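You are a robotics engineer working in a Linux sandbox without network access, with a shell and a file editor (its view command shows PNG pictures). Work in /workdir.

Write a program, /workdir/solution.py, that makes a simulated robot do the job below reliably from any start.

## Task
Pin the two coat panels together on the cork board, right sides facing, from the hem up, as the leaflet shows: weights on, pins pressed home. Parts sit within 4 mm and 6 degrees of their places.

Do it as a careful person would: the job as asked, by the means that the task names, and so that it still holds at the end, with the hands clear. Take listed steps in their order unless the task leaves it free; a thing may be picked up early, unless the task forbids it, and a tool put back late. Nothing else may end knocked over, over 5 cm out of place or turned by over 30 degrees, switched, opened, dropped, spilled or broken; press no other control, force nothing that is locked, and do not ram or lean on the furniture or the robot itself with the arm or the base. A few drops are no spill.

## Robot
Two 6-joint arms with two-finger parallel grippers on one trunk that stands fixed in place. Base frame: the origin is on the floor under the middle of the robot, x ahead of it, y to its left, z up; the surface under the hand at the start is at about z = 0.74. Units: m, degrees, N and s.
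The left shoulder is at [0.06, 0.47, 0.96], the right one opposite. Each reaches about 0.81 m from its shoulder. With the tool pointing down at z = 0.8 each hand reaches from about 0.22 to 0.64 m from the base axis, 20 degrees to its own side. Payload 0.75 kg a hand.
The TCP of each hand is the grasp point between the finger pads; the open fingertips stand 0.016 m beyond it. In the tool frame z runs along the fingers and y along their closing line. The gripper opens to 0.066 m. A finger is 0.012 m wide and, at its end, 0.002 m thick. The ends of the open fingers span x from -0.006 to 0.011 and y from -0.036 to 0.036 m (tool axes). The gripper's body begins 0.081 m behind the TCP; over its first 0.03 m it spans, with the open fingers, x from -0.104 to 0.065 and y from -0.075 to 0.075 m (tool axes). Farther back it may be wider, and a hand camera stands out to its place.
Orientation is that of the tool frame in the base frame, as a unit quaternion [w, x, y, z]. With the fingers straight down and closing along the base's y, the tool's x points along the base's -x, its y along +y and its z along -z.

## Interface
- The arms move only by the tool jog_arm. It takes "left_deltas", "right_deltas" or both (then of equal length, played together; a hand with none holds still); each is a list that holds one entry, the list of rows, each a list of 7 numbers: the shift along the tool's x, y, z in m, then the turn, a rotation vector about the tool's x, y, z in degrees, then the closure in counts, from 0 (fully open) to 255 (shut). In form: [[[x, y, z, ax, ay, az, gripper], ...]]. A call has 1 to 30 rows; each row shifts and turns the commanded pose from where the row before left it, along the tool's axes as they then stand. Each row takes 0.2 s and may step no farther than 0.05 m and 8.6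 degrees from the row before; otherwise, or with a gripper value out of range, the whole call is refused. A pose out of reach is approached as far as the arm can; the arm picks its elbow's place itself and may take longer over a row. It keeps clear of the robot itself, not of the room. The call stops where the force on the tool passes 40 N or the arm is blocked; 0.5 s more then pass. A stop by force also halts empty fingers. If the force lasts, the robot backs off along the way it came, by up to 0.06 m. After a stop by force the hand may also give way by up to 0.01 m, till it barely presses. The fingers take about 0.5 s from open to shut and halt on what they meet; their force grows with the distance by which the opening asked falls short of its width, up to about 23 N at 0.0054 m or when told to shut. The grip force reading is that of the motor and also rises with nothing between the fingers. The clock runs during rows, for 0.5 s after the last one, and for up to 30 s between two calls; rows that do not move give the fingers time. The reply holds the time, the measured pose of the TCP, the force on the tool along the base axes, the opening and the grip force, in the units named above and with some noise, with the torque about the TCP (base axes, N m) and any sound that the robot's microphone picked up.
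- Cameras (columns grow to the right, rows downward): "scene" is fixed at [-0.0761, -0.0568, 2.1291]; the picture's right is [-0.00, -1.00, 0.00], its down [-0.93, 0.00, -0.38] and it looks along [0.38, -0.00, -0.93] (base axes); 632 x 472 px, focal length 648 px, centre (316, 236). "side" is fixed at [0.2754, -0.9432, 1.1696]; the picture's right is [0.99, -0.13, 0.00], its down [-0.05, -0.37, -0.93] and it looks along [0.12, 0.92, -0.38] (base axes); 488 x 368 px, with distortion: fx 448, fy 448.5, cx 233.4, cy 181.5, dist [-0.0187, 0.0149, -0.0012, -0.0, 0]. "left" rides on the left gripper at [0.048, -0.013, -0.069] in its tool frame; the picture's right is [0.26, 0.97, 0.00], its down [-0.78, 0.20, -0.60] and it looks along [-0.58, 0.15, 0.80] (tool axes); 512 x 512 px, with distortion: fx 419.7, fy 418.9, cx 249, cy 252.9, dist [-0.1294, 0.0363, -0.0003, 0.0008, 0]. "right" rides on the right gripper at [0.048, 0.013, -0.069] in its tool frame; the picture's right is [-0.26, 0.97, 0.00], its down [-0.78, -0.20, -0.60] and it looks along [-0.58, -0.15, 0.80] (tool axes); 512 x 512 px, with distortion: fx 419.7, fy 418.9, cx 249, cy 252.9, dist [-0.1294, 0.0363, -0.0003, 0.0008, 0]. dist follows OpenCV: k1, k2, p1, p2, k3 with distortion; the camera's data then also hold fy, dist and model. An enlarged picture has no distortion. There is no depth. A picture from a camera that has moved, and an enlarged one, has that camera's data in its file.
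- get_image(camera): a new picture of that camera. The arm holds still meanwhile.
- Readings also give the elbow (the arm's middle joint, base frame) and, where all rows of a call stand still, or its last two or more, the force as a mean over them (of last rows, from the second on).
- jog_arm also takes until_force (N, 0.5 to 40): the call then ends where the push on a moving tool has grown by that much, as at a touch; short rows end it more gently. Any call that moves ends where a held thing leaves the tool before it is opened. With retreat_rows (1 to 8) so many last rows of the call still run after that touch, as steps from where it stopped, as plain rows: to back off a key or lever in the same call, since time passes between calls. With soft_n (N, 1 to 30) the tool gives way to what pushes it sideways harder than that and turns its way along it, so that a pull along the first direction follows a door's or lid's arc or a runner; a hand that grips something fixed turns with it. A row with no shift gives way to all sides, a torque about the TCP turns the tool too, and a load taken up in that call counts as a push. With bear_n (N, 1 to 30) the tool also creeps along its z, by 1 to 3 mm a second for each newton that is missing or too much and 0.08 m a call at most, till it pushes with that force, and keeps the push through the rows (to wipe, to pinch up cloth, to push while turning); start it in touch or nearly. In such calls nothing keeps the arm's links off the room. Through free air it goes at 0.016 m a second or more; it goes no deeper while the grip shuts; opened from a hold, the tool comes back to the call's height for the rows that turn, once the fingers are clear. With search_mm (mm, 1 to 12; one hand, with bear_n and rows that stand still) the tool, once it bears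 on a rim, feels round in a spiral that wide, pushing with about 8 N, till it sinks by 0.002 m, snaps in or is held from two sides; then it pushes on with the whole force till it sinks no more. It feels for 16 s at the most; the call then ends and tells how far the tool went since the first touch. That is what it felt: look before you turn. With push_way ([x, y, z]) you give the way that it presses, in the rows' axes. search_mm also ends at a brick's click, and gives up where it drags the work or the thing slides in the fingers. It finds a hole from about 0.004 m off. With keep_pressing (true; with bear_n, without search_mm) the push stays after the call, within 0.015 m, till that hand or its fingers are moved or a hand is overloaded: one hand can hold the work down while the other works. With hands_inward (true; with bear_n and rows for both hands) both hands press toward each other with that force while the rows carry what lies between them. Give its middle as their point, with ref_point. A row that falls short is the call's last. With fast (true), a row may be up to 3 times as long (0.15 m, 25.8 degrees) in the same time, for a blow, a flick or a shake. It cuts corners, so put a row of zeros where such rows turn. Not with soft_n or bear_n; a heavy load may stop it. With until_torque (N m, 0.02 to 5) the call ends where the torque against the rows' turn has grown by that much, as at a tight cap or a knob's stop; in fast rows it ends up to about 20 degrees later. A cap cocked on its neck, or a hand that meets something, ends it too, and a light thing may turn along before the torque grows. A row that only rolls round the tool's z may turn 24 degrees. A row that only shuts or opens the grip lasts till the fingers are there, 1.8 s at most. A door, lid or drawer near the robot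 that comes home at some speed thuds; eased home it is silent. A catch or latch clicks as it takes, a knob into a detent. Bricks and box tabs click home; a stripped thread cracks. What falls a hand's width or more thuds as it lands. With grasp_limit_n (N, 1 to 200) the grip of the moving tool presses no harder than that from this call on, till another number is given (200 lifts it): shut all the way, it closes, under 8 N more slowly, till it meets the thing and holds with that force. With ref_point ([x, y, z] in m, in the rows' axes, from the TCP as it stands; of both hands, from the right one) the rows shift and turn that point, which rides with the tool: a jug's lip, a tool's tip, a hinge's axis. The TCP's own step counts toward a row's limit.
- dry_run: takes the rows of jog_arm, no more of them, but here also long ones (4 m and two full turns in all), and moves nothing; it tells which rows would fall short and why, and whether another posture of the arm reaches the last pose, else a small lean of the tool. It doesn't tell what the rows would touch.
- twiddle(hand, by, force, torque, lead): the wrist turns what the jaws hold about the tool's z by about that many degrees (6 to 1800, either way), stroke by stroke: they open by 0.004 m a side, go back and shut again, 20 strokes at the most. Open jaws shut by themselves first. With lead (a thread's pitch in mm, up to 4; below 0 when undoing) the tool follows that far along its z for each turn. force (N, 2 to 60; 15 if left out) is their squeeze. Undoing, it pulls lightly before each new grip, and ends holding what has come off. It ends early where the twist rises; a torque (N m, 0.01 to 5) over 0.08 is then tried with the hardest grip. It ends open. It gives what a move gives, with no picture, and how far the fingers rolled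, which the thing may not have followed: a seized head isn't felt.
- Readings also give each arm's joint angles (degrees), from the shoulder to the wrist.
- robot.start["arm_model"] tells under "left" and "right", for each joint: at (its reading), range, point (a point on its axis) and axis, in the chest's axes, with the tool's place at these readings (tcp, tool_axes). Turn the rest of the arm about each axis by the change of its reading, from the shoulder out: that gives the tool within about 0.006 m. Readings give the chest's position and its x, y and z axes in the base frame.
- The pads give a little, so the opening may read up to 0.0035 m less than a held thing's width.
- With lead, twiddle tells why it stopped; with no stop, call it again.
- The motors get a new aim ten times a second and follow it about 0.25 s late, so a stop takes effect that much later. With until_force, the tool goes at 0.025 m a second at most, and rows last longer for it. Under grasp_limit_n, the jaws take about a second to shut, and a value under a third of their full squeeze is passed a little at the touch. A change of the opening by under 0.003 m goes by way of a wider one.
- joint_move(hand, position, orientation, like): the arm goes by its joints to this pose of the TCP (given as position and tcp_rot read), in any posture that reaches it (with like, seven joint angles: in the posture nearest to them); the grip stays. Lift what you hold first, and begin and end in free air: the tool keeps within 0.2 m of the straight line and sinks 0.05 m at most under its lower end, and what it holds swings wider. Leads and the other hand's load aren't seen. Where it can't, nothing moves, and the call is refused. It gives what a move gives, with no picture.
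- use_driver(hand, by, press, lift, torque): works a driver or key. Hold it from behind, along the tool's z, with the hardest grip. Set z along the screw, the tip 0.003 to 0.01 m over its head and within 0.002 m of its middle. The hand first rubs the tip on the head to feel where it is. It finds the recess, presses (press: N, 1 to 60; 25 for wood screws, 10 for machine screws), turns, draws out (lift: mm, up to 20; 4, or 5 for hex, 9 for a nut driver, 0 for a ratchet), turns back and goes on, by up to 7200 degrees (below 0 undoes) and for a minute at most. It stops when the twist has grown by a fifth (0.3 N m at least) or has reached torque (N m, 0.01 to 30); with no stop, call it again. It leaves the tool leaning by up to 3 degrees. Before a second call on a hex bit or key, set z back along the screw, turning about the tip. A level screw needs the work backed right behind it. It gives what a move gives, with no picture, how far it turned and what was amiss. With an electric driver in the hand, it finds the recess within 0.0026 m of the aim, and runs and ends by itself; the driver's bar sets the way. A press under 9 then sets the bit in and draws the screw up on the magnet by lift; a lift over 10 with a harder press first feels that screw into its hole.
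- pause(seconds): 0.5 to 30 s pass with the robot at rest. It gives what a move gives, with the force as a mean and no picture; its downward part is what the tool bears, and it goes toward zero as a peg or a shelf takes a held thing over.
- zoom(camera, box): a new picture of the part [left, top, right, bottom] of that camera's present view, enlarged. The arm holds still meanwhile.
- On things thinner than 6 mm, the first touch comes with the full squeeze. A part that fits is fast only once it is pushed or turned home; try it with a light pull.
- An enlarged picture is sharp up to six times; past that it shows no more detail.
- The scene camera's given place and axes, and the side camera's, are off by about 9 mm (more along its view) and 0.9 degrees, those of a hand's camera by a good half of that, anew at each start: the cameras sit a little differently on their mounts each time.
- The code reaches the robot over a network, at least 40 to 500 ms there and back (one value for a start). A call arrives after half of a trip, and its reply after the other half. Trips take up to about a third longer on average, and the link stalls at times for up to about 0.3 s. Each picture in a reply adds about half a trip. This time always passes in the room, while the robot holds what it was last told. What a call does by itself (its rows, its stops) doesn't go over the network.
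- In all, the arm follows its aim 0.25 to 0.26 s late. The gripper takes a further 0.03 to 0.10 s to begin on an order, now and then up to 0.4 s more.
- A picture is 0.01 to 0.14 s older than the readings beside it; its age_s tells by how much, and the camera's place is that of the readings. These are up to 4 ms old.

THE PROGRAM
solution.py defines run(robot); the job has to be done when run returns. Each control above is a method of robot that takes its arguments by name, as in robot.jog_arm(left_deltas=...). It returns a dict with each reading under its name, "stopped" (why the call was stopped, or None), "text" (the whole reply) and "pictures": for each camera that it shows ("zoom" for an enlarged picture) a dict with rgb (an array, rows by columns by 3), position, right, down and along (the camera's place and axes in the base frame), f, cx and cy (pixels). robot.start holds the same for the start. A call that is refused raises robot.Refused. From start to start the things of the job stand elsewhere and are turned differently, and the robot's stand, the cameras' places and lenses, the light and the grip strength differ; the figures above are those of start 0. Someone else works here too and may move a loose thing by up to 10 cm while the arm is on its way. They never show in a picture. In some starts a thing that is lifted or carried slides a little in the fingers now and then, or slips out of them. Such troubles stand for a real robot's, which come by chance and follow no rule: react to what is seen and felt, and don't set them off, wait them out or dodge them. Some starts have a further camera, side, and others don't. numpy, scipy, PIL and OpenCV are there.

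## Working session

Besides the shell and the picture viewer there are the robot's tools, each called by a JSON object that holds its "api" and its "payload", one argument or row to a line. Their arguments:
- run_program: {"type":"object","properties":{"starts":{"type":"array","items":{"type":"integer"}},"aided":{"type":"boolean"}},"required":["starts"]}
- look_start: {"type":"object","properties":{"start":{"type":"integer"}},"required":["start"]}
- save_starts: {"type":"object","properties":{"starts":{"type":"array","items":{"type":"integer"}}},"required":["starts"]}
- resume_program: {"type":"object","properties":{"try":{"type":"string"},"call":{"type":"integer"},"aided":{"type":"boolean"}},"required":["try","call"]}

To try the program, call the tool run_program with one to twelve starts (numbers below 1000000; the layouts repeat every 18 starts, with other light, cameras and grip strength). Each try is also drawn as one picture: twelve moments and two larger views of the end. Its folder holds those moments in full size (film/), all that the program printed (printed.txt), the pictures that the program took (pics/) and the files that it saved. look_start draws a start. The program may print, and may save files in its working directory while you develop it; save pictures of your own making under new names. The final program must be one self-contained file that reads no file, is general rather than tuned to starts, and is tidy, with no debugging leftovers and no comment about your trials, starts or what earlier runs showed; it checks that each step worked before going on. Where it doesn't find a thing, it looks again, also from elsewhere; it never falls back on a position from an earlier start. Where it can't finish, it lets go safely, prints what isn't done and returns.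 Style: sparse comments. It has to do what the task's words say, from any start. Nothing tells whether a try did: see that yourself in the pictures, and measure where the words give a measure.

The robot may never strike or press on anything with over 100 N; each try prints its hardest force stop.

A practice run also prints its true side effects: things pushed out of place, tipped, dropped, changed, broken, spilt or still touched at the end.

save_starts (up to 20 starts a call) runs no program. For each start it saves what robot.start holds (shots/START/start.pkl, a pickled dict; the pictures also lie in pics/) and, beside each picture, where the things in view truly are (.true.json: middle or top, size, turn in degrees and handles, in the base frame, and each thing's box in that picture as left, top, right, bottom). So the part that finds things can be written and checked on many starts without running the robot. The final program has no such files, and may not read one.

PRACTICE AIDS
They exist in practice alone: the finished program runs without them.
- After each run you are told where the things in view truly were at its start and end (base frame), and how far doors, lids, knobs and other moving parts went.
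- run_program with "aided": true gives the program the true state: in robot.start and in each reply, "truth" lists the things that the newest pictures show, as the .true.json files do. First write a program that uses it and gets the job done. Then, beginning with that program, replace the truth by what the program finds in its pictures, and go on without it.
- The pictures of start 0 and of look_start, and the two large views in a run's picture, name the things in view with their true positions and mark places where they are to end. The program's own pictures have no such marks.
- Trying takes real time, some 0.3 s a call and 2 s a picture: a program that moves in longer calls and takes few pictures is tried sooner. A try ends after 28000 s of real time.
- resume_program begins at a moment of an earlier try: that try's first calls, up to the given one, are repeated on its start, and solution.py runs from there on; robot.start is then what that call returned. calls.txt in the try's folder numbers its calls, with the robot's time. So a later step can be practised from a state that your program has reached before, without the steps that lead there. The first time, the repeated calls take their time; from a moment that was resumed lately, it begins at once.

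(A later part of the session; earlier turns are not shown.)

```bash
cd /workdir && cat src/h_things.py src/i_pins.py
```

```text
    def find_loose(self, views, area):
        room, points = self.room(), plane(*area, 0.001, 0.008)
        for kind in (Weight("brass"), Pin("red"), Pin("white")):
            taken = [apply(thing.pose, 0.7 * thing.surface) for thing in self.loose + self.placed]
            poses = kind.search(views, room, points, np.concatenate([apply(self.board, DOTS), *taken]))
            self.loose += [type(kind)(kind.colour, pose) for pose in poses]
        log('loose', *['%s%s%s' % (t.colour[0], (t.pose[:3, 3] * 1000).round().astype(int), '^' * int(abs(t.pose[2, 2]) > .5)) for t in self.loose])  # DBG

    def further_looks(self):
        """Views with the areas that they show: wider from above, then with the hands' cameras."""
        self.only()
        yield self.overhead.look(plane(*WIDER_AREA, 0.005, 0), 4.0), WIDER_AREA
        for y, x in product((-0.33, -0.16, 0, -0.5, 0.16, 0.33), (-0.12, 0.1)):
            arm, target = self.arms[y <= 0], np.array([x, y, 0])
            for _, q in ranked((strain(q), q) for q in self.viewpoints(arm, [target]))[:1]:
                self.only(arm)
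                arm.grip(FULL_OPENING)
                self.travel(arm, q)
                yield [arm.photo()], (target - 0.14, target + 0.14)

    def supply(self, kind):
        """The loose things of one kind, looked for anew if none is known."""
        looks = self.further_looks()
        while not (things := [thing for thing in self.loose if thing.name == kind.name]):
            look = next(looks, None)
            if look is None:
                raise Failure(f"no {kind.name} is in sight")
            self.find_loose(*look)
        return things

    def roll(self, arm, room, pose, width, hold, rise=None, extra=lambda tool: 0):
        """(cost, pose) of the best way round to grip or leave a round thing that has a pose."""
        options = []
        turns = np.arange(0, 360, 15)
        if abs(pose[2, 2]) > 0.98:
            turns = heading(pose[:2, :2].T @ (pose - arm.stand)[:2, 3]) + np.r_[-24:25:4, 30:331:15]
        for turn in turns:
            turned = pose @ frame(rotation=rot(Z, turn))
            tool = turned @ hold
            if tool[2, 2] < -0.45:
                way = lead_in(tool) if rise is None else rise
                options.append((arm.access(tool, way)[0] + (tool[2, 1] / 0.3) ** 2 + extra(tool), turned, way))
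        best = np.inf, pose
        for cost, turned, way in ranked(options):
            if cost < best[0]:
                cost += crowding(room, turned @ hold, width, way)
                best = (cost, turned) if cost < best[0] else best
        return best

    def close_up(self, arm, thing, margin=0.01):
        reach = norm(thing.profile).max() + margin
        return arm.photo(thing.pose[:3, 3] + reach * np.r_[np.eye(3), -np.eye(3)] @ arm.pose[:3, :3].T)

    def inspect(self, arm, thing):
        """Corrects the pose of a round thing at rest with a hand's camera."""
        view, room, spot = self.close_up(arm, thing), self.room(thing), thing.pose[:3, 3]
        pose = thing.settle(view, room, spot, spot - self.overhead.lens.pose[:3, 3])[1]
        log('inspect', thing.name, spot * 1000, 'now', (pose - thing.pose)[:3, 3] * 1000, angle(thing.pose[:3, 2], pose[:3, 2]))  # DBG
        drawn(view, thing, pose, 'take')  # DBG
        if not thing.shown(view, room, pose):
            raise Failure(f"the {thing.name} is not where it was")
        thing.pose = pose

    def held(self, arm, thing, hold):
        """Checks how a round thing sits in the hand."""
        thing.pose = arm.pose @ inv(hold)
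        view, room = self.close_up(arm, thing, 0.003), self.room(thing)
        if arm.opening < 0.015:
            view.hidden = []
        pose = thing.snap([view], room, thing.pose, IN_HAND, FINE)[1]
        seen, ray = thing.shown(view, room, pose, True), unit((pose - view.pose)[:3, 3])
        pose = shifted(pose, ray * (ray @ (thing.pose - pose)[:3, 3]))
        log('held', show(inv(thing.pose) @ pose), arm.opening)  # DBG
        drawn(view, thing, pose, 'held')  # DBG
        if abs(arm.opening - thing.width) > 0.009 or not seen:
            raise Failure(f"the {thing.name} slipped")
        thing.pose = pose
        return inv(pose) @ view.tool

    def take(self, arm, thing, width, hold):
        """Picks a round thing up; returns how it is held."""
        self.only(arm)
        room = self.room(thing)
        pose, = cheapest([self.roll(arm, room, thing.pose, width + SLACK, hold)], f"grip the {thing.name}")
        arm.grip(width + SLACK)
        self.approach(arm, pose @ hold, rise=lead_in(pose @ hold))
        self.inspect(arm, thing)
        pose, = cheapest([self.roll(arm, room, thing.pose, width + SLACK, hold,
                                    extra=lambda tool: (norm(twist_between(arm.pose, tool)[3:]) / 0.2) ** 2)],
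                         f"grip the {thing.name}")
        tool = pose @ hold
        if norm(twist_between(arm.pose, tool)[3:]) > 0.15:
            self.approach(arm, tool, rise=lead_in(tool))
        arm.glide(shifted(tool, 0.35 * lead_in(tool)), step=0.008)
        armstate(arm, shifted(tool, 0.35 * lead_in(tool)))  # DBG
        arm.glide(tool, step=0.004)
        armstate(arm, tool)  # DBG
        if norm(apply(arm.pose, TIP) - apply(tool, TIP)) > 0.0012:
            arm.glide(tool, step=0.004)
            armstate(arm, tool)  # DBG
        opening = arm.grip(width - 0.008, 4)
        armstate(arm, tool)  # DBG
        if abs(opening - width) > 0.004:
            raise Failure(f"the {arm.name} hand missed the {thing.name}")
        slip = (apply(inv(tool) @ arm.pose, TIP) - TIP) * (1, 0, 1)
        hold, arm.berth = hold @ frame(slip), arm.pose
        arm.load = apply(inv(hold), np.r_[thing.surface, [thing.profile[0, 1] * Z]])
        arm.glide(shifted(arm.pose, RISE), step=0.008)
        return self.held(arm, thing, hold)

    def let_go(self, arm, slack=SLACK):
        arm.release(slack)
        arm.glide(shifted(arm.pose, 0.02 * Z), step=0.005)
        arm.glide(shifted(arm.pose, RISE))

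    def put(self, arm, thing, width, hold, place):
        room = self.room(thing)
        place, = cheapest([self.roll(arm, room, place, width + SLACK, hold, RISE)], f"put the {thing.name} down")
        self.approach(arm, place @ hold, thing)
        arm.glide(shifted(place @ hold, 0.012 * Z))
        hold = self.held(arm, thing, hold)
        arm.glide(shifted(place @ hold, 0.003 * Z), step=0.004)
        armstate(arm, place @ hold)  # DBG
        arm.glide(place @ hold, step=0.002, free=False)
        armstate(arm, place @ hold)  # DBG
        thing.pose = place
        self.let_go(arm)

    def seating(self, arm, room, seat, width, hold):
        """(cost, pose) of the best way round to bring a held thing to its seat, or else nearly there."""
        for short in mm(0, 3):
            cost, pose = self.roll(arm, room, shifted(seat, short * Z), width + 0.002, hold, 0.025 * Z)
            if np.isfinite(cost):
                break
        return cost + short / 0.001, shifted(pose, -short * Z)

    def pickups(self, things, holds, count):
        """The best ways to get one of the things into one of the holds: (cost, arm, thing, width, hold)."""
        options, rooms = [], [self.room(thing) for thing in things]
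        for (cost, arm, width, hold), (thing, room) in product(ranked(holds), zip(things, rooms)):
            if len(options) < count or cost < options[-1][0]:
                cost += self.roll(arm, room, thing.pose, width + SLACK, hold)[0]
                options = ranked(options + [(cost, arm, thing, width, hold)])[:count]
        return options

    def restage(self, things, holds):
        """Moves one of the things to a free place, where it can be taken in one of the holds."""
        firsts = self.pickups(things, [(cost, arm, width, hold) for arm in self.arms
                                       for cost, width, hold in things[0].grasps(False)], 5)
        holds = ranked({hold[1]: hold for hold in holds[::-1]}.values())
        room, options = self.room(), []
        for spot in STAGES:
            if room.floor(np.r_[circle(spot, 0.006), circle(spot, 0.013), circle(spot, 0.02)]).max() < 0.001:
                poses = [frame(lift(spot, height), turn) for turn, height, _ in things[0].stances() if abs(turn[2, 2]) < 0.5]
                seconds = self.pickups([type(things[0])("", pose) for pose in poses], holds, 8)
                options += [(cost + then + self.roll(arm, room, staged.pose, width + SLACK, hold, RISE)[0],
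                             arm, thing, width, hold, staged.pose)
                            for cost, arm, thing, width, hold in firsts for then, _, staged, _, _ in seconds]
                if any(option[0] < firsts[0][0] + holds[0][0] + 4 for option in options):
                    break
        arm, thing, width, hold, place = cheapest(options, f"get hold of a {things[0].name}")
        log('restage', arm.name, thing.name, show(thing.pose), 'to', show(place), 'hold', show(hold))  # DBG
        self.put(arm, thing, width, self.take(arm, thing, width, hold), place)

    def fetch(self, kind, seat):
        """Takes a loose thing in a hold that suits its seat: (arm, thing, hold)."""
        things = self.supply(kind)
        things = [t for t in things if outside(BOARD, apply(inv(self.board), t.pose[:3, 3])) < 0] or things
        room = self.room(*things)
        holds = ranked((cost + self.seating(arm, room, seat, width, hold)[0], arm, width, hold)
                       for arm in self.arms for cost, width, hold in kind.grasps(True))
        direct = self.pickups(things, holds, 1)
        if holds and (not direct or direct[0][0] > holds[0][0] + 7):
            self.restage(things, holds)
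            direct = self.pickups(things, holds, 1)
        arm, thing, width, hold = cheapest(direct, f"set a {kind.name}")
        log('fetch', arm.name, thing.name, direct[0][0], 'tilt', angle(hold[:3, 2], -Z), 'h', apply(hold, TIP)[2] * 1000)  # DBG
        return arm, thing, self.take(arm, thing, width, hold)

    def set_weight(self, ring):
        seat = self.board @ frame(ring + THICK * Z - Weight.foot)
        arm, weight, hold = self.fetch(Weight("brass"), seat)
        self.put(arm, weight, weight.width, hold, seat)
        self.inspect(arm, weight)
        log('WEIGHT', (weight.pose - seat)[:3, 3] * 1000, angle(weight.pose[:3, 2], Z))  # DBG
        if norm((weight.pose - seat)[:3, 3]) > 0.0023 or angle(weight.pose[:3, 2], Z) > 3:
            raise Failure("the weight is not on its ring")
        self.loose.remove(weight)
        self.placed.append(weight)

    def watch(self, arm, around):
        """A picture across one hand's work, taken by the other hand."""
        other, tool, point = self.arms[arm is self.left], arm.pose, around.mean(0)
        busy = apply(tool, np.concatenate(hand_points(0.02)))
        hand, sight = np.concatenate(hand_points(FULL_OPENING)), other.mount[:3, :3] @ unit(np.array([0, -0.3, 1]))
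        options = []
        for across, tilt, distance in product(range(50, 121, 10), (20, 28, 36, 44, 52), (0.19, 0.22, 0.25)):
            turn = lean(heading(tool[:3, 2]) + across * arm.side, tilt)
            pose = placing(other.mount[:3, 3], point - distance * turn @ sight, turn)
            q = other.solve(pose)
            if q is not None and norm(apply(pose, hand)[::2, None, :2] - busy[::2, :2]).min() > 0.025:
                options.append((strain(q) + ((across - 90) / 30) ** 2 + ((tilt - 30) / 15) ** 2 + distance / 0.1, q))
        other.grip(FULL_OPENING)
        self.travel(other, *cheapest(options, "watch the pin"))
        other.rest()
        view = other.photo(around)
        view.hidden += arm.silhouettes()[:2]
        return view

    def sight(self, arm, pin, hold, mouth):
        """How a pin is held, seen from two sides against the hole that it is to enter."""
        around = np.concatenate([lift(circle(mouth, 0.011), mouth[2] + z) for z in (-0.002, 0.04)])
        _, own = views = self.watch(arm, around), arm.photo(around)
        own.hidden, room = [], self.room(pin)
        self.only(arm)
        rim, inward = rims([np.zeros(3)], HOLE_RADIUS, 24)
        outline = rim, inward, 0.0002 * np.cross(Z, inward), np.full(len(rim), 0.0001)
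        for view in views:
            hole, share, _ = trace([view], lambda *_: outline, frame(mouth), np.repeat([0.001, 1e-5], 3), mm(1.6, 0.8, 0.4))
            ray = unit(mouth - view.pose[:3, 3])
            off = np.cross(ray, np.cross(hole[:3, 3] - mouth, ray))
            log('   hole', share, off * 1000)  # DBG
            if share > 0.6:
                view.pose = shifted(view.pose, -off)
            self.unsure |= share <= 0.6 or norm(off) > 0.0009
        pin.pose = own.tool @ inv(hold)
        guess = pin.pose  # DBG
        for widths in (FINE[:3], FINE[1:]):
            pin.pose = pin.snap(views, room, pin.pose, IN_HAND, widths)[1]
        log('sight', show(inv(guess) @ pin.pose), 'point', (apply(pin.pose, pin.point) - mouth) * 1000, 'axis', np.degrees(pin.pose[:2, 2]))  # DBG
        for v, n in zip(views, 'ab'): drawn(v, pin, pin.pose, n, rim + mouth)  # DBG
        if abs(arm.opening - pin.width) > 0.004 or not pin.shown(own, room, pin.pose, True):
            raise Failure(f"the {pin.name} slipped")
        return inv(pin.pose) @ own.tool

    def press(self, arm, tool, point):
        """Leads a point of the tool straight down to its place in a pose and presses, till a pin snaps home."""
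        snaps, hover = self.rig.snaps, STROKE[0, 0] * Z

        def miss():
            return apply(arm.pose, point) - apply(tool, point)

        def stroke(way, bias):
            for start, end in zip(STROKE, STROKE[1:]):
                heights, forces, limits = np.linspace(start, end, 5)[1:].T
                going = arm.sink([shifted(tool, bias + z * Z) for z in heights], forces, way)
                log('   press', forces[-1], miss() * 1000, arm.read('force'))  # DBG
                if not going or self.rig.snaps > snaps or miss()[2] > limits[-1]:
                    break
                bias = bias - 0.4 * lift(miss())
            return self.rig.snaps > snaps or miss()[2] < STROKE[-1, 2]

        misses = 0
        for attempt in range(16):
            way = arm.poise(shifted(tool, arm.bias + hover))
            off = miss() - hover
            log('   poise', off * 1000)  # DBG
            if norm(off[:2]) > 0.0007 + 0.00005 * attempt:
                arm.bias = np.clip(arm.bias - max(0.7 / (1 + attempt / 2), 0.4) * off, -0.005, 0.005)
            elif stroke(way, arm.bias - off * Z):
                arm.rest()
                return self.rig.snaps > snaps
            else:
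                arm.glide(shifted(arm.pose, 0.008 * Z), step=0.004, free=False)
                if (misses := misses + 1) == 2:
                    break
        raise Miss("the pin does not go into its hole")

    def insert(self, arm, pin, seat, hold):
        for tries_left in (2, 1, 0):
            hold = self.sight(arm, pin, hold, apply(seat, pin.foot))
            try:
                return self.press(arm, seat @ hold, apply(inv(hold), pin.point))
            except Miss:
                self.unsure = True
                if not tries_left:
                    raise

    def thumb(self, pin, seat):
        """Presses a pin that stands in its hole home with the shut fingertips."""
        room, top, options = self.room(pin), apply(seat, -pin.foot), []
        for arm, tilt, turn in product(self.arms, (15, 30, 42, 52), (-20, 0, 20)):
            tool = placing(TIP_CORNERS[1], top, lean(arm.bearing(top) + turn, tilt))
            options.append((arm.access(tool, 0.03 * Z)[0] + crowding(room, tool, 0), arm, tool))
        arm, tool = cheapest(options, "press the pin home")
        self.only(arm)
        arm.grip(0)
        self.approach(arm, tool, rise=0.03 * Z)
        snapped = self.press(arm, tool, TIP_CORNERS[1])
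        arm.glide(shifted(arm.pose, lead_in(tool)))
        if self.check_pin(arm, pin, seat) > 0.0015 and not snapped:
            raise Failure(f"the {pin.name} does not go home")

    def check_pin(self, arm, pin, seat):
        """Looks at a pin in its hole; returns how far it stands above its seat."""
        pin.pose = seat
        view, room = self.close_up(arm, pin, 0.003), self.room(pin)
        pin.pose = pin.snap([view], room, seat, np.array([0.0005, 0.0005, 0.003, 0.04, 0.04, 0]), FINE)[1]
        drawn(view, pin, pin.pose, 'end')  # DBG
        log('PIN', len(self.placed) - 1, (pin.pose - seat)[:3, 3] * 1000, np.degrees(pin.pose[:2, 2]))  # DBG
        if not pin.shown(view, room, pin.pose, True):
            raise Failure(f"the {pin.name} does not stand in its hole")
        return (pin.pose - seat)[2, 3]

    def set_pin(self, index):
        if self.unsure or index < 3:
            for _ in range(3):
                self.check_panel(self.narrow)
                if norm(self.misplacement(self.narrow)[index:]).max() < 0.0014:
                    break
                self.push_panel(self.narrow)
        self.unsure = False
        seat = self.board @ frame(HOLES[index] + 2 * THICK * Z - Pin.foot)
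        arm, pin, hold = self.fetch(Pin(PIN_COLOURS[index]), seat)
        seat, = cheapest([self.seating(arm, self.room(pin), seat, pin.width, hold)], f"set the {pin.name}")
        self.approach(arm, seat @ hold, pin, rise=0.03 * Z)
        arm.glide(shifted(seat @ hold, 0.017 * Z))
        snapped = self.insert(arm, pin, seat, hold)
        self.let_go(arm, 0.005)
        if self.check_pin(arm, pin, seat) > 0.003 or not snapped:
            self.thumb(pin, seat)
        self.loose.remove(pin)
        self.placed.append(pin)

    def clear(self):
        """Puts back what the hands hold and takes them out of the way."""
        for arm in sorted(self.arms, key=lambda arm: arm.berth is not None):
            if arm.berth is None:
                arm.release(SLACK * bool(arm.closure < 255))
            if arm.pose[2, 3] < 0.06:
                arm.glide(shifted(arm.pose, 0.03 * Z))
            elif arm.pose[2, 2] > -0.45:
                arm.glide(shifted(arm.pose, 0.06 * arm.side * Y))
            if arm.berth is not None and arm.opening > FULL_OPENING * (1 - arm.closure / 255) + 0.002:
                self.approach(arm, arm.berth)
                arm.glide(shifted(arm.berth, 0.001 * Z), step=0.005, free=False)
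                self.let_go(arm)
            arm.release(0)
            self.park(arm)

    def attempt(self, step):
        """Does a step, looking round afresh after each failure; tells whether it was done."""
        for failures in range(6):
            try:
                if failures and self.board is not None:
                    self.clear()
                    self.look_round(self.overhead.look(plane(*WORK_AREA, 0.005, 0), 4.0))
                step()
                return True
            except (Failure, self.rig.robot.Refused) as failure:
                print(f"Setback: {failure}.")
                log('FAILURE', failure); truth(self, True)  # DBG
        return False

    def steps(self):
        yield "find the kit", self.survey
        for arm in self.arms:
            yield f"calibrate the {arm.name} arm", partial(self.calibrate, arm)
        for panel in (self.wide, self.narrow):
            yield f"lay the {panel.name}", partial(self.lay_panel, panel)
        for index, ring in enumerate(RINGS):
            yield f"set weight {index + 1}", partial(self.set_weight, ring)
        for index in range(len(HOLES)):
            yield f"set pin {index + 1}", partial(self.set_pin, index)


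def run(robot):
    job = Job(robot)
    steps = list(job.steps())
    while steps and job.attempt(steps[0][1]):
        steps.pop(0)
    job.attempt(job.clear)
    print("Not done: " + ", ".join(name for name, _ in steps) + "." if steps else "The panels are pinned together.")
```

```bash
cd /workdir && cat src/d_vision.py src/e_room.py
```

```text
# ---------------------------------------------------------------- seeing

TEXEL = 0.0005
ON_TABLE = np.array([0.02, 0.02, 1e-5, 1e-5, 1e-5, 0.2])


def greenness(rgb):
    return (rgb[..., 1] - rgb[..., 0]) / (rgb[..., 1] + rgb[..., 0] + 10)


def plane(low, high, step, z):
    xs, ys = (np.arange(a, b + step / 2, step) for a, b in zip(low[:2], high[:2]))
    return lift(np.stack(np.meshgrid(xs, ys, indexing="ij"), -1), z)


def mosaic(views, points):
    """The colours of a raster of points as the views show them, and where any does."""
    total, weight = np.zeros(points.shape, np.float32), np.zeros(points.shape[:2], np.float32)
    step = norm(points[0, 1] - points[0, 0])
    for view in views:
        rows, columns = np.nonzero(view.shows(view.project(points[::8, ::8]), -30))
        if len(rows):
            part = tuple(slice(max(8 * i.min() - 8, 0), 8 * i.max() + 9) for i in (rows, columns))
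            pixels = view.project(points[part])
            w = np.clip(np.minimum(pixels, view.size - 1 - pixels).min(-1), 0, 40) * view.clear(pixels)
            smooth = blur(view.rgb, max(0.3, 0.4 * step / view.pixel_size(points[part]).min()))
            total[part] += sample(smooth, pixels) * w[..., None]
            weight[part] += w
    return total / np.maximum(weight, 1e-6)[..., None], weight > 0


def excerpt(views, spot, half, step=0.0004):
    """One small view of a spot, pieced together from enlarged pictures of the same camera."""
    pose = views[0].pose
    local = apply(inv(pose), spot)
    rgb, seen = mosaic(views, apply(pose, plane(local - half, local + half, step, local[2]).transpose(1, 0, 2)))
    cx, cy = (half - local[:2]) / step + 0.5
    view = View(dict(zip(("right", "down", "along", "position"), pose[:3].T), rgb=rgb, f=local[2] / step, cx=cx, cy=cy))
    view.mask = seen.astype(np.float32)
    return view


def detail(rgb, mask, limit):
    """Fine contrast, free of lighting, within a mask."""
    mask = cv2.erode(mask.astype(np.uint8), np.ones((5, 5))).astype(np.float32)
    level = np.log(rgb.mean(2) + 8) * mask
    fine, coarse = (blur(level, s) / (blur(mask, s) + 1e-4) for s in (0.8, 4))
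    return np.clip(fine - coarse, -limit, limit) * mask, mask


class Pattern:
    """A flat texture whose patches can be found again in pictures."""

    def __init__(self, texture, cells, green):
        self.texture, self.green = texture, green
        self.cells = np.array([(i, j) for i in cells[0] for j in cells[1]])
        self.places = lift(self.cells * TEXEL)

    def match(self, view, pose, reach, least=0.45, half=16):
        """The patches that were found, and their pixels."""
        world = apply(pose, lift(self.cells * TEXEL))
        steepness = np.maximum(unit(view.pose[:3, 3] - world)[:, 2], 1e-3)
        chosen = np.nonzero(view.clear(view.project(world)) & (view.pixel_size(world) / steepness < 0.0016))[0]
        found, places, r = [], [], int(reach / TEXEL)
        if len(chosen):
            low, high = self.cells[chosen].min(0) - r - half, self.cells[chosen].max(0) + r + half
            rgb, mask = mosaic([view], apply(pose, plane(low * TEXEL, high * TEXEL, TEXEL, 0)))
            if self.green:
                mask &= greenness(blur(rgb, 1.5)) > 0.025
            image, mask = detail(rgb, mask, 0.06 if self.green else 0.25)
            for k in chosen:
                (i, j), (a, b) = self.cells[k] - low, self.cells[k] + np.array(self.texture.shape) // 2
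                if mask[i - half:i + half, j - half:j + half].mean() < 0.75:
                    continue
                score = cv2.matchTemplate(image[i - r - half:i + r + half + 1, j - r - half:j + r + half + 1],
                                          self.texture[a - half:a + half + 1, b - half:b + half + 1],
                                          cv2.TM_CCOEFF_NORMED)
                u, v = np.unravel_index(score.argmax(), score.shape)
                if score[u, v] > least and 0 < min(u, v) and max(u, v) < 2 * r:
                    found.append(k)
                    places.append(self.cells[k] - r + peaks(np.array([score[:, v], score[u]]))[0])
        return np.array(found, int), view.project(apply(pose, lift(np.reshape(places, (-1, 2)) * TEXEL)))


def grid_pattern():
    n, (a, b) = round(GRID / TEXEL), np.round(MAT[2] / TEXEL).astype(int)
    lines = np.zeros((2 * a + 1, 2 * b + 1), np.float32)
    lines[n:-n:n, n:-n] = lines[n:-n, n:-n:n] = 1
    return Pattern(blur(lines, 1) - blur(lines, 4), (range(n - a, a, n), range(n - b, b, n)), True)


def cork_pattern(views, board):
    rgb, seen = mosaic(views, apply(board, plane(BOARD[0], BOARD[2], TEXEL, 0)))
    return Pattern(detail(rgb, seen, 0.25)[0], (range(-260, 313, 38), range(-170, 171, 34)), False)


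def camera_from(sightings, guess, prior, sigma):
    """A camera's pose from (view, points, pixels); also the inlier count and covariance."""
    def residuals(x):
        return np.concatenate([(v.project(p, twisted(prior, x)) - px).ravel() for v, p, px in sightings]) / 0.4

    x, misfit, covariance = fit(residuals, twist_between(prior, guess), sigma)
    return twisted(prior, x), int((norm(misfit.reshape(-1, 2)) < 3).sum()), covariance


def consistent(view, points, pixels):
    """Which matches on one plane agree with each other."""
    if len(points) < 8:
        return np.zeros(len(points), bool)
    seen = view.ground(pixels, points[0, 2])
    inliers = cv2.findHomography(points[:, :2] * 1000, seen[:, :2] * 1000, cv2.RANSAC, 1.0)[1]
    return np.zeros(len(points), bool) if inliers is None else inliers.ravel() > 0


def find_shape(likeness, points, polygon, yaws, border=0.008):
    """Best (score, pose) of a polygon on a raster that is 1 on the thing and 0 off it."""
    step = norm(points[0, 1] - points[0, 0])
    n = int((norm(polygon).max() + border) / step) + 2
    padded = cv2.copyMakeBorder(likeness.astype(np.float32), n, n, n, n, cv2.BORDER_CONSTANT, value=0)
    best = -1, None
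    for yaw in yaws:
        shape = np.zeros((2 * n + 1, 2 * n + 1), np.float32)
        corners = (polygon @ rot(Z, yaw)[:2, :2].T / step + n)[:, ::-1]
        cv2.fillPoly(shape, [np.round(corners * 16).astype(np.int32)], 1, shift=4)
        ring = cv2.dilate(shape, np.ones((3, 3)), iterations=int(border / step)) - shape
        score = cv2.matchTemplate(padded, shape / shape.sum() - 0.6 * ring / ring.sum(), cv2.TM_CCORR)
        at = np.unravel_index(score.argmax(), score.shape)
        if score[at] > best[0]:
            best = score[at], frame(points[at], rot(Z, yaw))
    return best


def edges(view, points, normals, tangents, reach):
    """Going outward across an outline: the first clear edge's pixel, its normal, and if there is one."""
    middle = view.project(points)
    along = view.project(points + tangents) - middle
    across = unit(np.c_[along[:, 1], -along[:, 0]])
    scale = ((view.project(points + 1e-4 * normals) - middle) * across).sum(1) / 1e-4
    across *= np.sign(scale)[:, None]
    span = np.maximum(abs(scale) * reach, 2.5)
    steps = np.arange(-np.ceil(span.max()) - 2, np.ceil(span.max()) + 2.1, 0.5)
    lines = middle[:, None] + across[:, None] * steps[:, None]
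    colours = np.mean([sample(view.soft, lines + k * along[:, None]) for k in np.linspace(-1, 1, 7)], 0)
    strength = norm(np.gradient(colours, axis=1)) * 2 / (colours.mean(2) + 40)
    strength[abs(steps) > span[:, None] + 1] = 0
    inner = strength[:, 1:-1]
    crest = (inner >= strength[:, :-2]) & (inner > strength[:, 2:]) & (abs(steps[1:-1]) <= span[:, None])
    crest &= inner > np.maximum(0.4 * (inner * crest).max(1, keepdims=True), 0.035)
    first = crest.argmax(1)
    offset = steps[first] + 0.5 * peaks(strength[np.arange(len(first))[:, None], first[:, None] + np.arange(3)])[0]
    pixels = middle + across * offset[:, None]
    return pixels, across, crest.any(1) & view.clear(pixels)


def trace(views, outline, pose, sigma, reaches, prior=None):
    """Fits a thing's outline to the edges in the views, with doubts sigma along its own axes.

    Returns the pose, the share of the visible outline that fits, and the doubts that remain.
    """
    prior = pose if prior is None else prior
    x = twist_between(np.eye(4), inv(prior) @ pose)
    share, covariance = 0.0, np.diag(np.square(sigma))
    for reach in reaches:
        found, visible = [], 0
        for view in views:
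            points, normals, tangents, slack = outline(apply(inv(pose), view.pose[:3, 3]), reach, pose)
            keep = view.clear(view.project(apply(pose, points)))
            if keep.sum() > 2:
                world, turn = apply(pose, points[keep]), pose[:3, :3].T
                pixels, across, good = edges(view, world, normals[keep] @ turn, tangents[keep] @ turn, reach)
                noise = np.hypot(0.3, slack[keep] / view.pixel_size(world))
                found.append((view, points[keep][good], pixels[good], (across / noise[:, None])[good]))
                visible += keep.sum()
        if sum(len(f[1]) for f in found) < 8:
            return pose, 0.0, np.asarray(sigma)

        def residuals(t):
            at = prior @ twisted(np.eye(4), t)
            return np.concatenate([((v.project(apply(at, p)) - px) * n).sum(1) for v, p, px, n in found])

        x, misfit, covariance = fit(residuals, x, sigma, rounds=5)
        pose, share = prior @ twisted(np.eye(4), x), (abs(misfit) < 2.5).sum() / visible
    return pose, share, np.sqrt(np.diag(covariance))


def retrace(views, outline, poses, sigma, enough=0.8):
    """Traces from one guess after another, ever more widely, till the outline fits: (pose, share)."""
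    best = poses[0], 0.0
    for reaches in (mm(1.5, 1), mm(3, 1.5, 1), mm(6, 3, 1.5, 1)):
        for guess in poses:
            pose, share, _ = trace(views, outline, guess, sigma, reaches)
            if share > best[1] + 0.03:
                best = pose, share
            if share > enough:
                return trace(views, outline, pose, sigma, mm(1), guess)[:2]
    return best


def board_outline(eye, reach, pose):
    points, normals = walk(BOARD, 0.008)
    slack = np.where(((eye - points) * normals).sum(1) > 0, 0.002, 0.0004)
    if reach < 0.0045:
        dots, inward = rims(DOTS, 0.0049, 12)
        points, normals, slack = np.r_[points, dots], np.r_[normals, -inward], np.r_[slack, [0.00015] * len(dots)]
    return points, normals, np.cross(Z, normals) * np.clip(4 * slack, 0, 0.003)[:, None], slack


class Panel:
    def __init__(self, name, polygon, face_down):
        self.name, self.polygon, self.face_down = name, polygon, face_down
        self.seat = frame(Z * THICK * (face_down + 0.5))
        self.pose = None
        self.cover = None
        moments = cv2.moments((polygon * 1000).astype(np.float32))
        self.centre = mm(moments["m10"], moments["m01"], 0) / moments["m00"]

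    def outline(self, eye, reach, pose):
        points, normals = walk(self.polygon, 0.004)
        top = np.sign(eye[2]) * THICK / 2
        wall = np.clip((unit(eye - points) * normals).sum(1), 0, 1)
        points[:, 2] = np.where(wall > 0, 0, top)
        slack = 0.00025 + wall * THICK / 2
        if reach < 0.0025:
            rim, inward = rims(HOLES, HOLE_RADIUS, 12)
            points, normals = np.r_[points, lift(rim, top)], np.r_[normals, inward]
            slack = np.r_[slack, [0.0001] * len(rim)]
        keep = np.ones(len(points), bool)
        if self.cover is not None and self.cover.pose is not None:
            keep = outside(self.cover.polygon, apply(inv(self.cover.pose) @ pose, points)) > reach + 0.001
        tangents = np.cross(Z, normals) * np.where(slack > 0.0002, 0.0018, 0.0003)[:, None]
        return points[keep], normals[keep], tangents[keep], slack[keep]

    def corners(self, margin=0.0):
        points, normals = walk(self.polygon, 0.01)
        return apply(self.pose, points + margin * normals)

    def sides(self, x):
        """Where the two long edges are at this distance along the panel."""
        return np.array([np.interp(x, *edge.T) for edge in
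                         (self.polygon[:len(SEAM_EDGE)], self.polygon[len(SEAM_EDGE):][::-1])])

    def boxes(self):
        cuts = np.linspace(self.polygon[:, 0].min(), self.polygon[:, 0].max(), 9)
        return [box(self.pose, (a, min(self.sides(a)[0], self.sides(b)[0]), -THICK / 2),
                    (b, max(self.sides(a)[1], self.sides(b)[1]), THICK / 2)) for a, b in zip(cuts, cuts[1:])]

    def grasps(self, side, depth):
        """Ways to hold the panel by its edges from one side: (cost, place, width, tool pose)."""
        flip = np.eye(3) if side > 0 else rot(X, 180)
        for x in np.arange(-0.08, 0.061, 0.02):
            edges = self.sides(x)
            slopes = np.degrees(np.arctan((self.sides(x + 0.005) - self.sides(x - 0.005)) / 0.01))
            if np.ptp(edges) < FULL_OPENING - 0.006:
                for turn in (0, 180):
                    for tilt in (-36, -20, 0, 20, 32, 42, 50):
                        rotation = lean(side * slopes.mean() + turn, tilt)
                        tool = frame(rotation=flip) @ reaching(flip @ (x, edges.mean(), 0), rotation, depth)
                        cost = ((x - self.centre[0]) / 0.06) ** 2 + (np.ptp(slopes) / 15) ** 2 + (tilt / 60) ** 2
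                        yield cost, x, np.ptp(edges), tool


class Overhead:
    """The fixed camera, set against the mat."""

    def __init__(self, rig):
        self.rig = rig
        self.lens = View(rig.robot.start["pictures"]["scene"])
        self.grid = grid_pattern()
        self.arms = []

    def picture(self, box=None):
        view = self.rig.picture("scene", box)
        view.pose = self.lens.pose
        view.hidden = [piece for arm in self.arms for piece in arm.silhouettes()]
        return view

    def look(self, points, times=5.0):
        """Enlarged pictures that together show all the points."""
        pixels = self.lens.project(np.reshape(points, (-1, 3)))
        pixels, size = pixels[self.lens.shows(pixels)], self.lens.size / times - 8

        def strips(part, axis):
            if not len(part):
                return []
            along = part[:, axis] - part[:, axis].min()
            index = (along * (along.max() // size[axis] + 1) / (along.max() + 1e-6)).astype(int)
            return [part[index == k] for k in np.unique(index)]

        tiles = min(([tile for strip in strips(pixels, a) for tile in strips(strip, 1 - a)] for a in (0, 1)), key=len)
        return [self.picture(zoom_box(self.lens, np.r_[tile - 4, tile + 4], self.lens.size[0] / 6)) for tile in tiles]

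    def find_mat(self):
        """Sets the camera against the mat; returns the mat's pose in the base frame and close views."""
        view = self.rig.picture("scene")
        points = plane((0.05, -0.85), (1.0, 0.85), 0.005, MAT_ABOVE_FLOOR)
        green = (greenness(mosaic([view], points)[0]) > 0.04).astype(np.uint8)
        green = cv2.morphologyEx(cv2.morphologyEx(green, cv2.MORPH_OPEN, np.ones((3, 3))),
                                 cv2.MORPH_CLOSE, np.ones((9, 9)))
        score, mat = find_shape(green, points, MAT, np.arange(-30, 30.1, 1), 0.016)
        if score < 0.3:
            raise Failure("the mat is not in sight")
        rim, normals = walk(MAT, 0.008)
        outline = rim, -normals, 0.003 * np.cross(Z, normals), np.full(len(rim), 0.002)
        view.soft = np.dstack([100 * np.clip(greenness(view.soft) / 0.08, 0, 1)] * 3)
        sloping = trace([view], lambda *_: outline, mat, [0.02] * 6, (0.02, 0.01, 0.006))[0]
        self.lens.pose = prior = inv(sloping) @ view.given
        views, grid = self.look(plane(*WORK_AREA, 0.005, 0), 4.0), self.grid
        for reach in (0.008, 0.004, 0.002):
            matches = [(v, *grid.match(v, np.eye(4), reach, 0.35, 18)) for v in views]
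            self.lens.pose, count, _ = camera_from([(v, grid.places[k], px) for v, k, px in matches],
                                                   self.lens.pose, prior, [0.02] * 6)
            for v in views:
                v.pose = self.lens.pose
        found = np.concatenate([k for _, k, _ in matches])
        log('mat', count, len(found), show(inv(prior) @ self.lens.pose))  # DBG
        if count < max(80, 0.75 * len(found)):
            raise Failure("the mat's grid is not clear")
        # The printed lines are not quite evenly spaced.
        off = np.concatenate([v.ground(px, 0) for v, _, px in matches]) - grid.places[found]
        for axis in (0, 1):
            for line in np.unique(grid.cells[:, axis]):
                on = (grid.cells[found, axis] == line) & (norm(off) < 0.001)
                if on.sum() > 2:
                    grid.places[grid.cells[:, axis] == line, axis] += np.median(off[on, axis])
        mat = view.given @ inv(self.lens.pose)
        return frame(lift(mat[:3, 3], MAT_ABOVE_FLOOR), rot(Z, heading(mat[:, 0]))), views


def find_board(views):
    points = plane(MAT[0] - 0.12, MAT[2] + 0.12, 0.004, CORK)
    rgb = mosaic(views, points)[0]
    cork = (greenness(rgb) < -0.09) & (rgb[..., 2] < 0.8 * rgb[..., 1])
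    return find_shape(cork, points, BOARD, np.arange(-60, 61, 2))[1]


def find_panel(views, panel):
    """Rough poses of a panel, either way up, best first."""
    coarse = plane(*WORK_AREA, 0.003, CORK)
    rgb = mosaic(views, coarse)[0]
    white = np.percentile(rgb[(abs(coarse[..., :2]) < MAT[2]).all(-1)], 98.5, axis=0)
    options = []
    for flip, colour in zip((np.eye(3), rot(X, 180)), (drab, pale) if panel.face_down else (pale, drab)):
        cloth = np.maximum(panel.polygon, (HEM_BAND if colour is pale else -1, -1)) @ flip[:2, :2]
        pose = find_shape(colour(rgb / white), coarse, cloth, np.arange(0, 360, 3))[1]
        corners = apply(pose, lift(cloth))
        fine = plane(corners.min(0) - 0.03, corners.max(0) + 0.03, 0.001, CORK)
        score, pose = find_shape(colour(blur(mosaic(views, fine)[0], 1) / white), fine, cloth,
                                 heading(pose[:, 0]) + np.arange(-3, 3.1, 0.5), 0.004)
        options.append((-score, pose @ frame(rotation=flip)))
    return [pose for _, pose in ranked(options)]


def pale(rgb):
    return np.clip((rgb[..., 2] - 0.6) / 0.25, 0, 1)


def drab(rgb):
    return (abs(greenness(rgb) + 0.03) < 0.05) & (rgb[..., 1] > 0.3) & (rgb[..., 2] < 0.62)


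# ---------------------------------------------------------------- obstacles

def box(pose, low, high, rounding=0.0):
    low, high = np.array(low, float), np.array(high, float)
    return inv(pose @ frame((low + high) / 2)), (high - low) / 2 - rounding, rounding


def slab(pose, polygon, top, bottom=-0.1):
    return box(pose, [*polygon.min(0)[:2], bottom], [*polygon.max(0)[:2], top])


class Room:
    """Rounded boxes to keep clear of."""

    def __init__(self, boxes):
        self.poses, self.halves, self.roundings = (np.array(part) for part in zip(*boxes))

    def gaps(self, points):
        beyond = abs(np.einsum("bij,pj->pbi", self.poses[:, :3, :3], points) + self.poses[:, :3, 3]) - self.halves
        return (norm(np.maximum(beyond, 0)) + np.minimum(beyond.max(-1), 0) - self.roundings).min(1)

    def gap(self, points):
        return self.gaps(points).min()

    def cast(self, points, ways):
        """How far rays go before they meet a box."""
        local = np.einsum("bij,pj->pbi", self.poses[:, :3, :3], points) + self.poses[:, :3, 3]
        way = np.einsum("bij,pj->pbi", self.poses[:, :3, :3], np.atleast_2d(ways)) + 1e-9
        size = (self.halves + self.roundings[:, None]) * np.sign(way)
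        enter, leave = np.maximum((-size - local) / way, 0).max(-1), ((size - local) / way).min(-1)
        return np.where(enter < leave, enter, np.inf).min(1)

    def floor(self, points):
        """The height of what lies under each point."""
        return np.maximum(0.05 - self.cast(lift(points, 0.05), -Z), TABLE)

    def resting(self, panel, pose):
        """The pose that a panel takes when it sinks on what is under it."""
        x = np.arange(-0.138, 0.145, 0.005)
        inside = np.concatenate([np.c_[x, np.array([k, 1 - k]) @ panel.sides(x)] for k in (0.08, 0.36, 0.64, 0.92)])
        points, middle = apply(pose, lift(inside)), apply(pose, panel.centre)
        a, b, height = linprog(Z, -lift(points - middle, 1.0), -self.floor(points), bounds=(-0.5, 0.5)).x
        normal = unit(np.array([-a, -b, 1])) * np.sign(pose[2, 2])
        return placing(panel.centre, lift(middle, height + THICK / 2), swing(pose[:3, 2], normal) @ pose[:3, :3])


def furniture(board, stand):
    here = np.eye(4)
    boxes = [slab(here, 3 * MAT, TABLE), slab(here, MAT, 0), slab(here, BLOCK, BLOCK_TOP),
             slab(here, LEAFLET, 0.28), slab(here, rectangle(0.22, 0.6, 0.3, 0.8), 0.1),
             slab(stand, rectangle(-0.5, BENCH_EDGE, -2, 2), BENCH_TOP, -1),
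             slab(board, BOARD, 0), slab(board, RAIL, RAIL_TOP)]
    boxes += [slab(here, rest, REST_TOP) for rest in RESTS]
    return boxes + [slab(board, circle(stop, STOP_RADIUS), RAIL_TOP) for stop in STOPS]


def crowding(room, pose, opening, rise=0.03 * Z):
    """Grows as the hand comes near things on its way to a pose; infinite if it would hit them."""
    fingers, body = (apply(pose, points) for points in hand_points(opening))
    above = fingers[:, 2] - fingers[:, 2].min()
    near = room.gaps(fingers)
    wanted = np.minimum(0.004, above + 0.0005)
    way = min(room.gap(fingers + unit(rise) * up) for up in (0.004, 0.009, 0.016))
    lack = max((wanted - near).max(), 0.003 - way, (0.012 - room.gap(body)) / 3, 0)
    return np.inf if lack > 0.0033 or near.min() < -0.0006 else (lack / 0.002) ** 2
```

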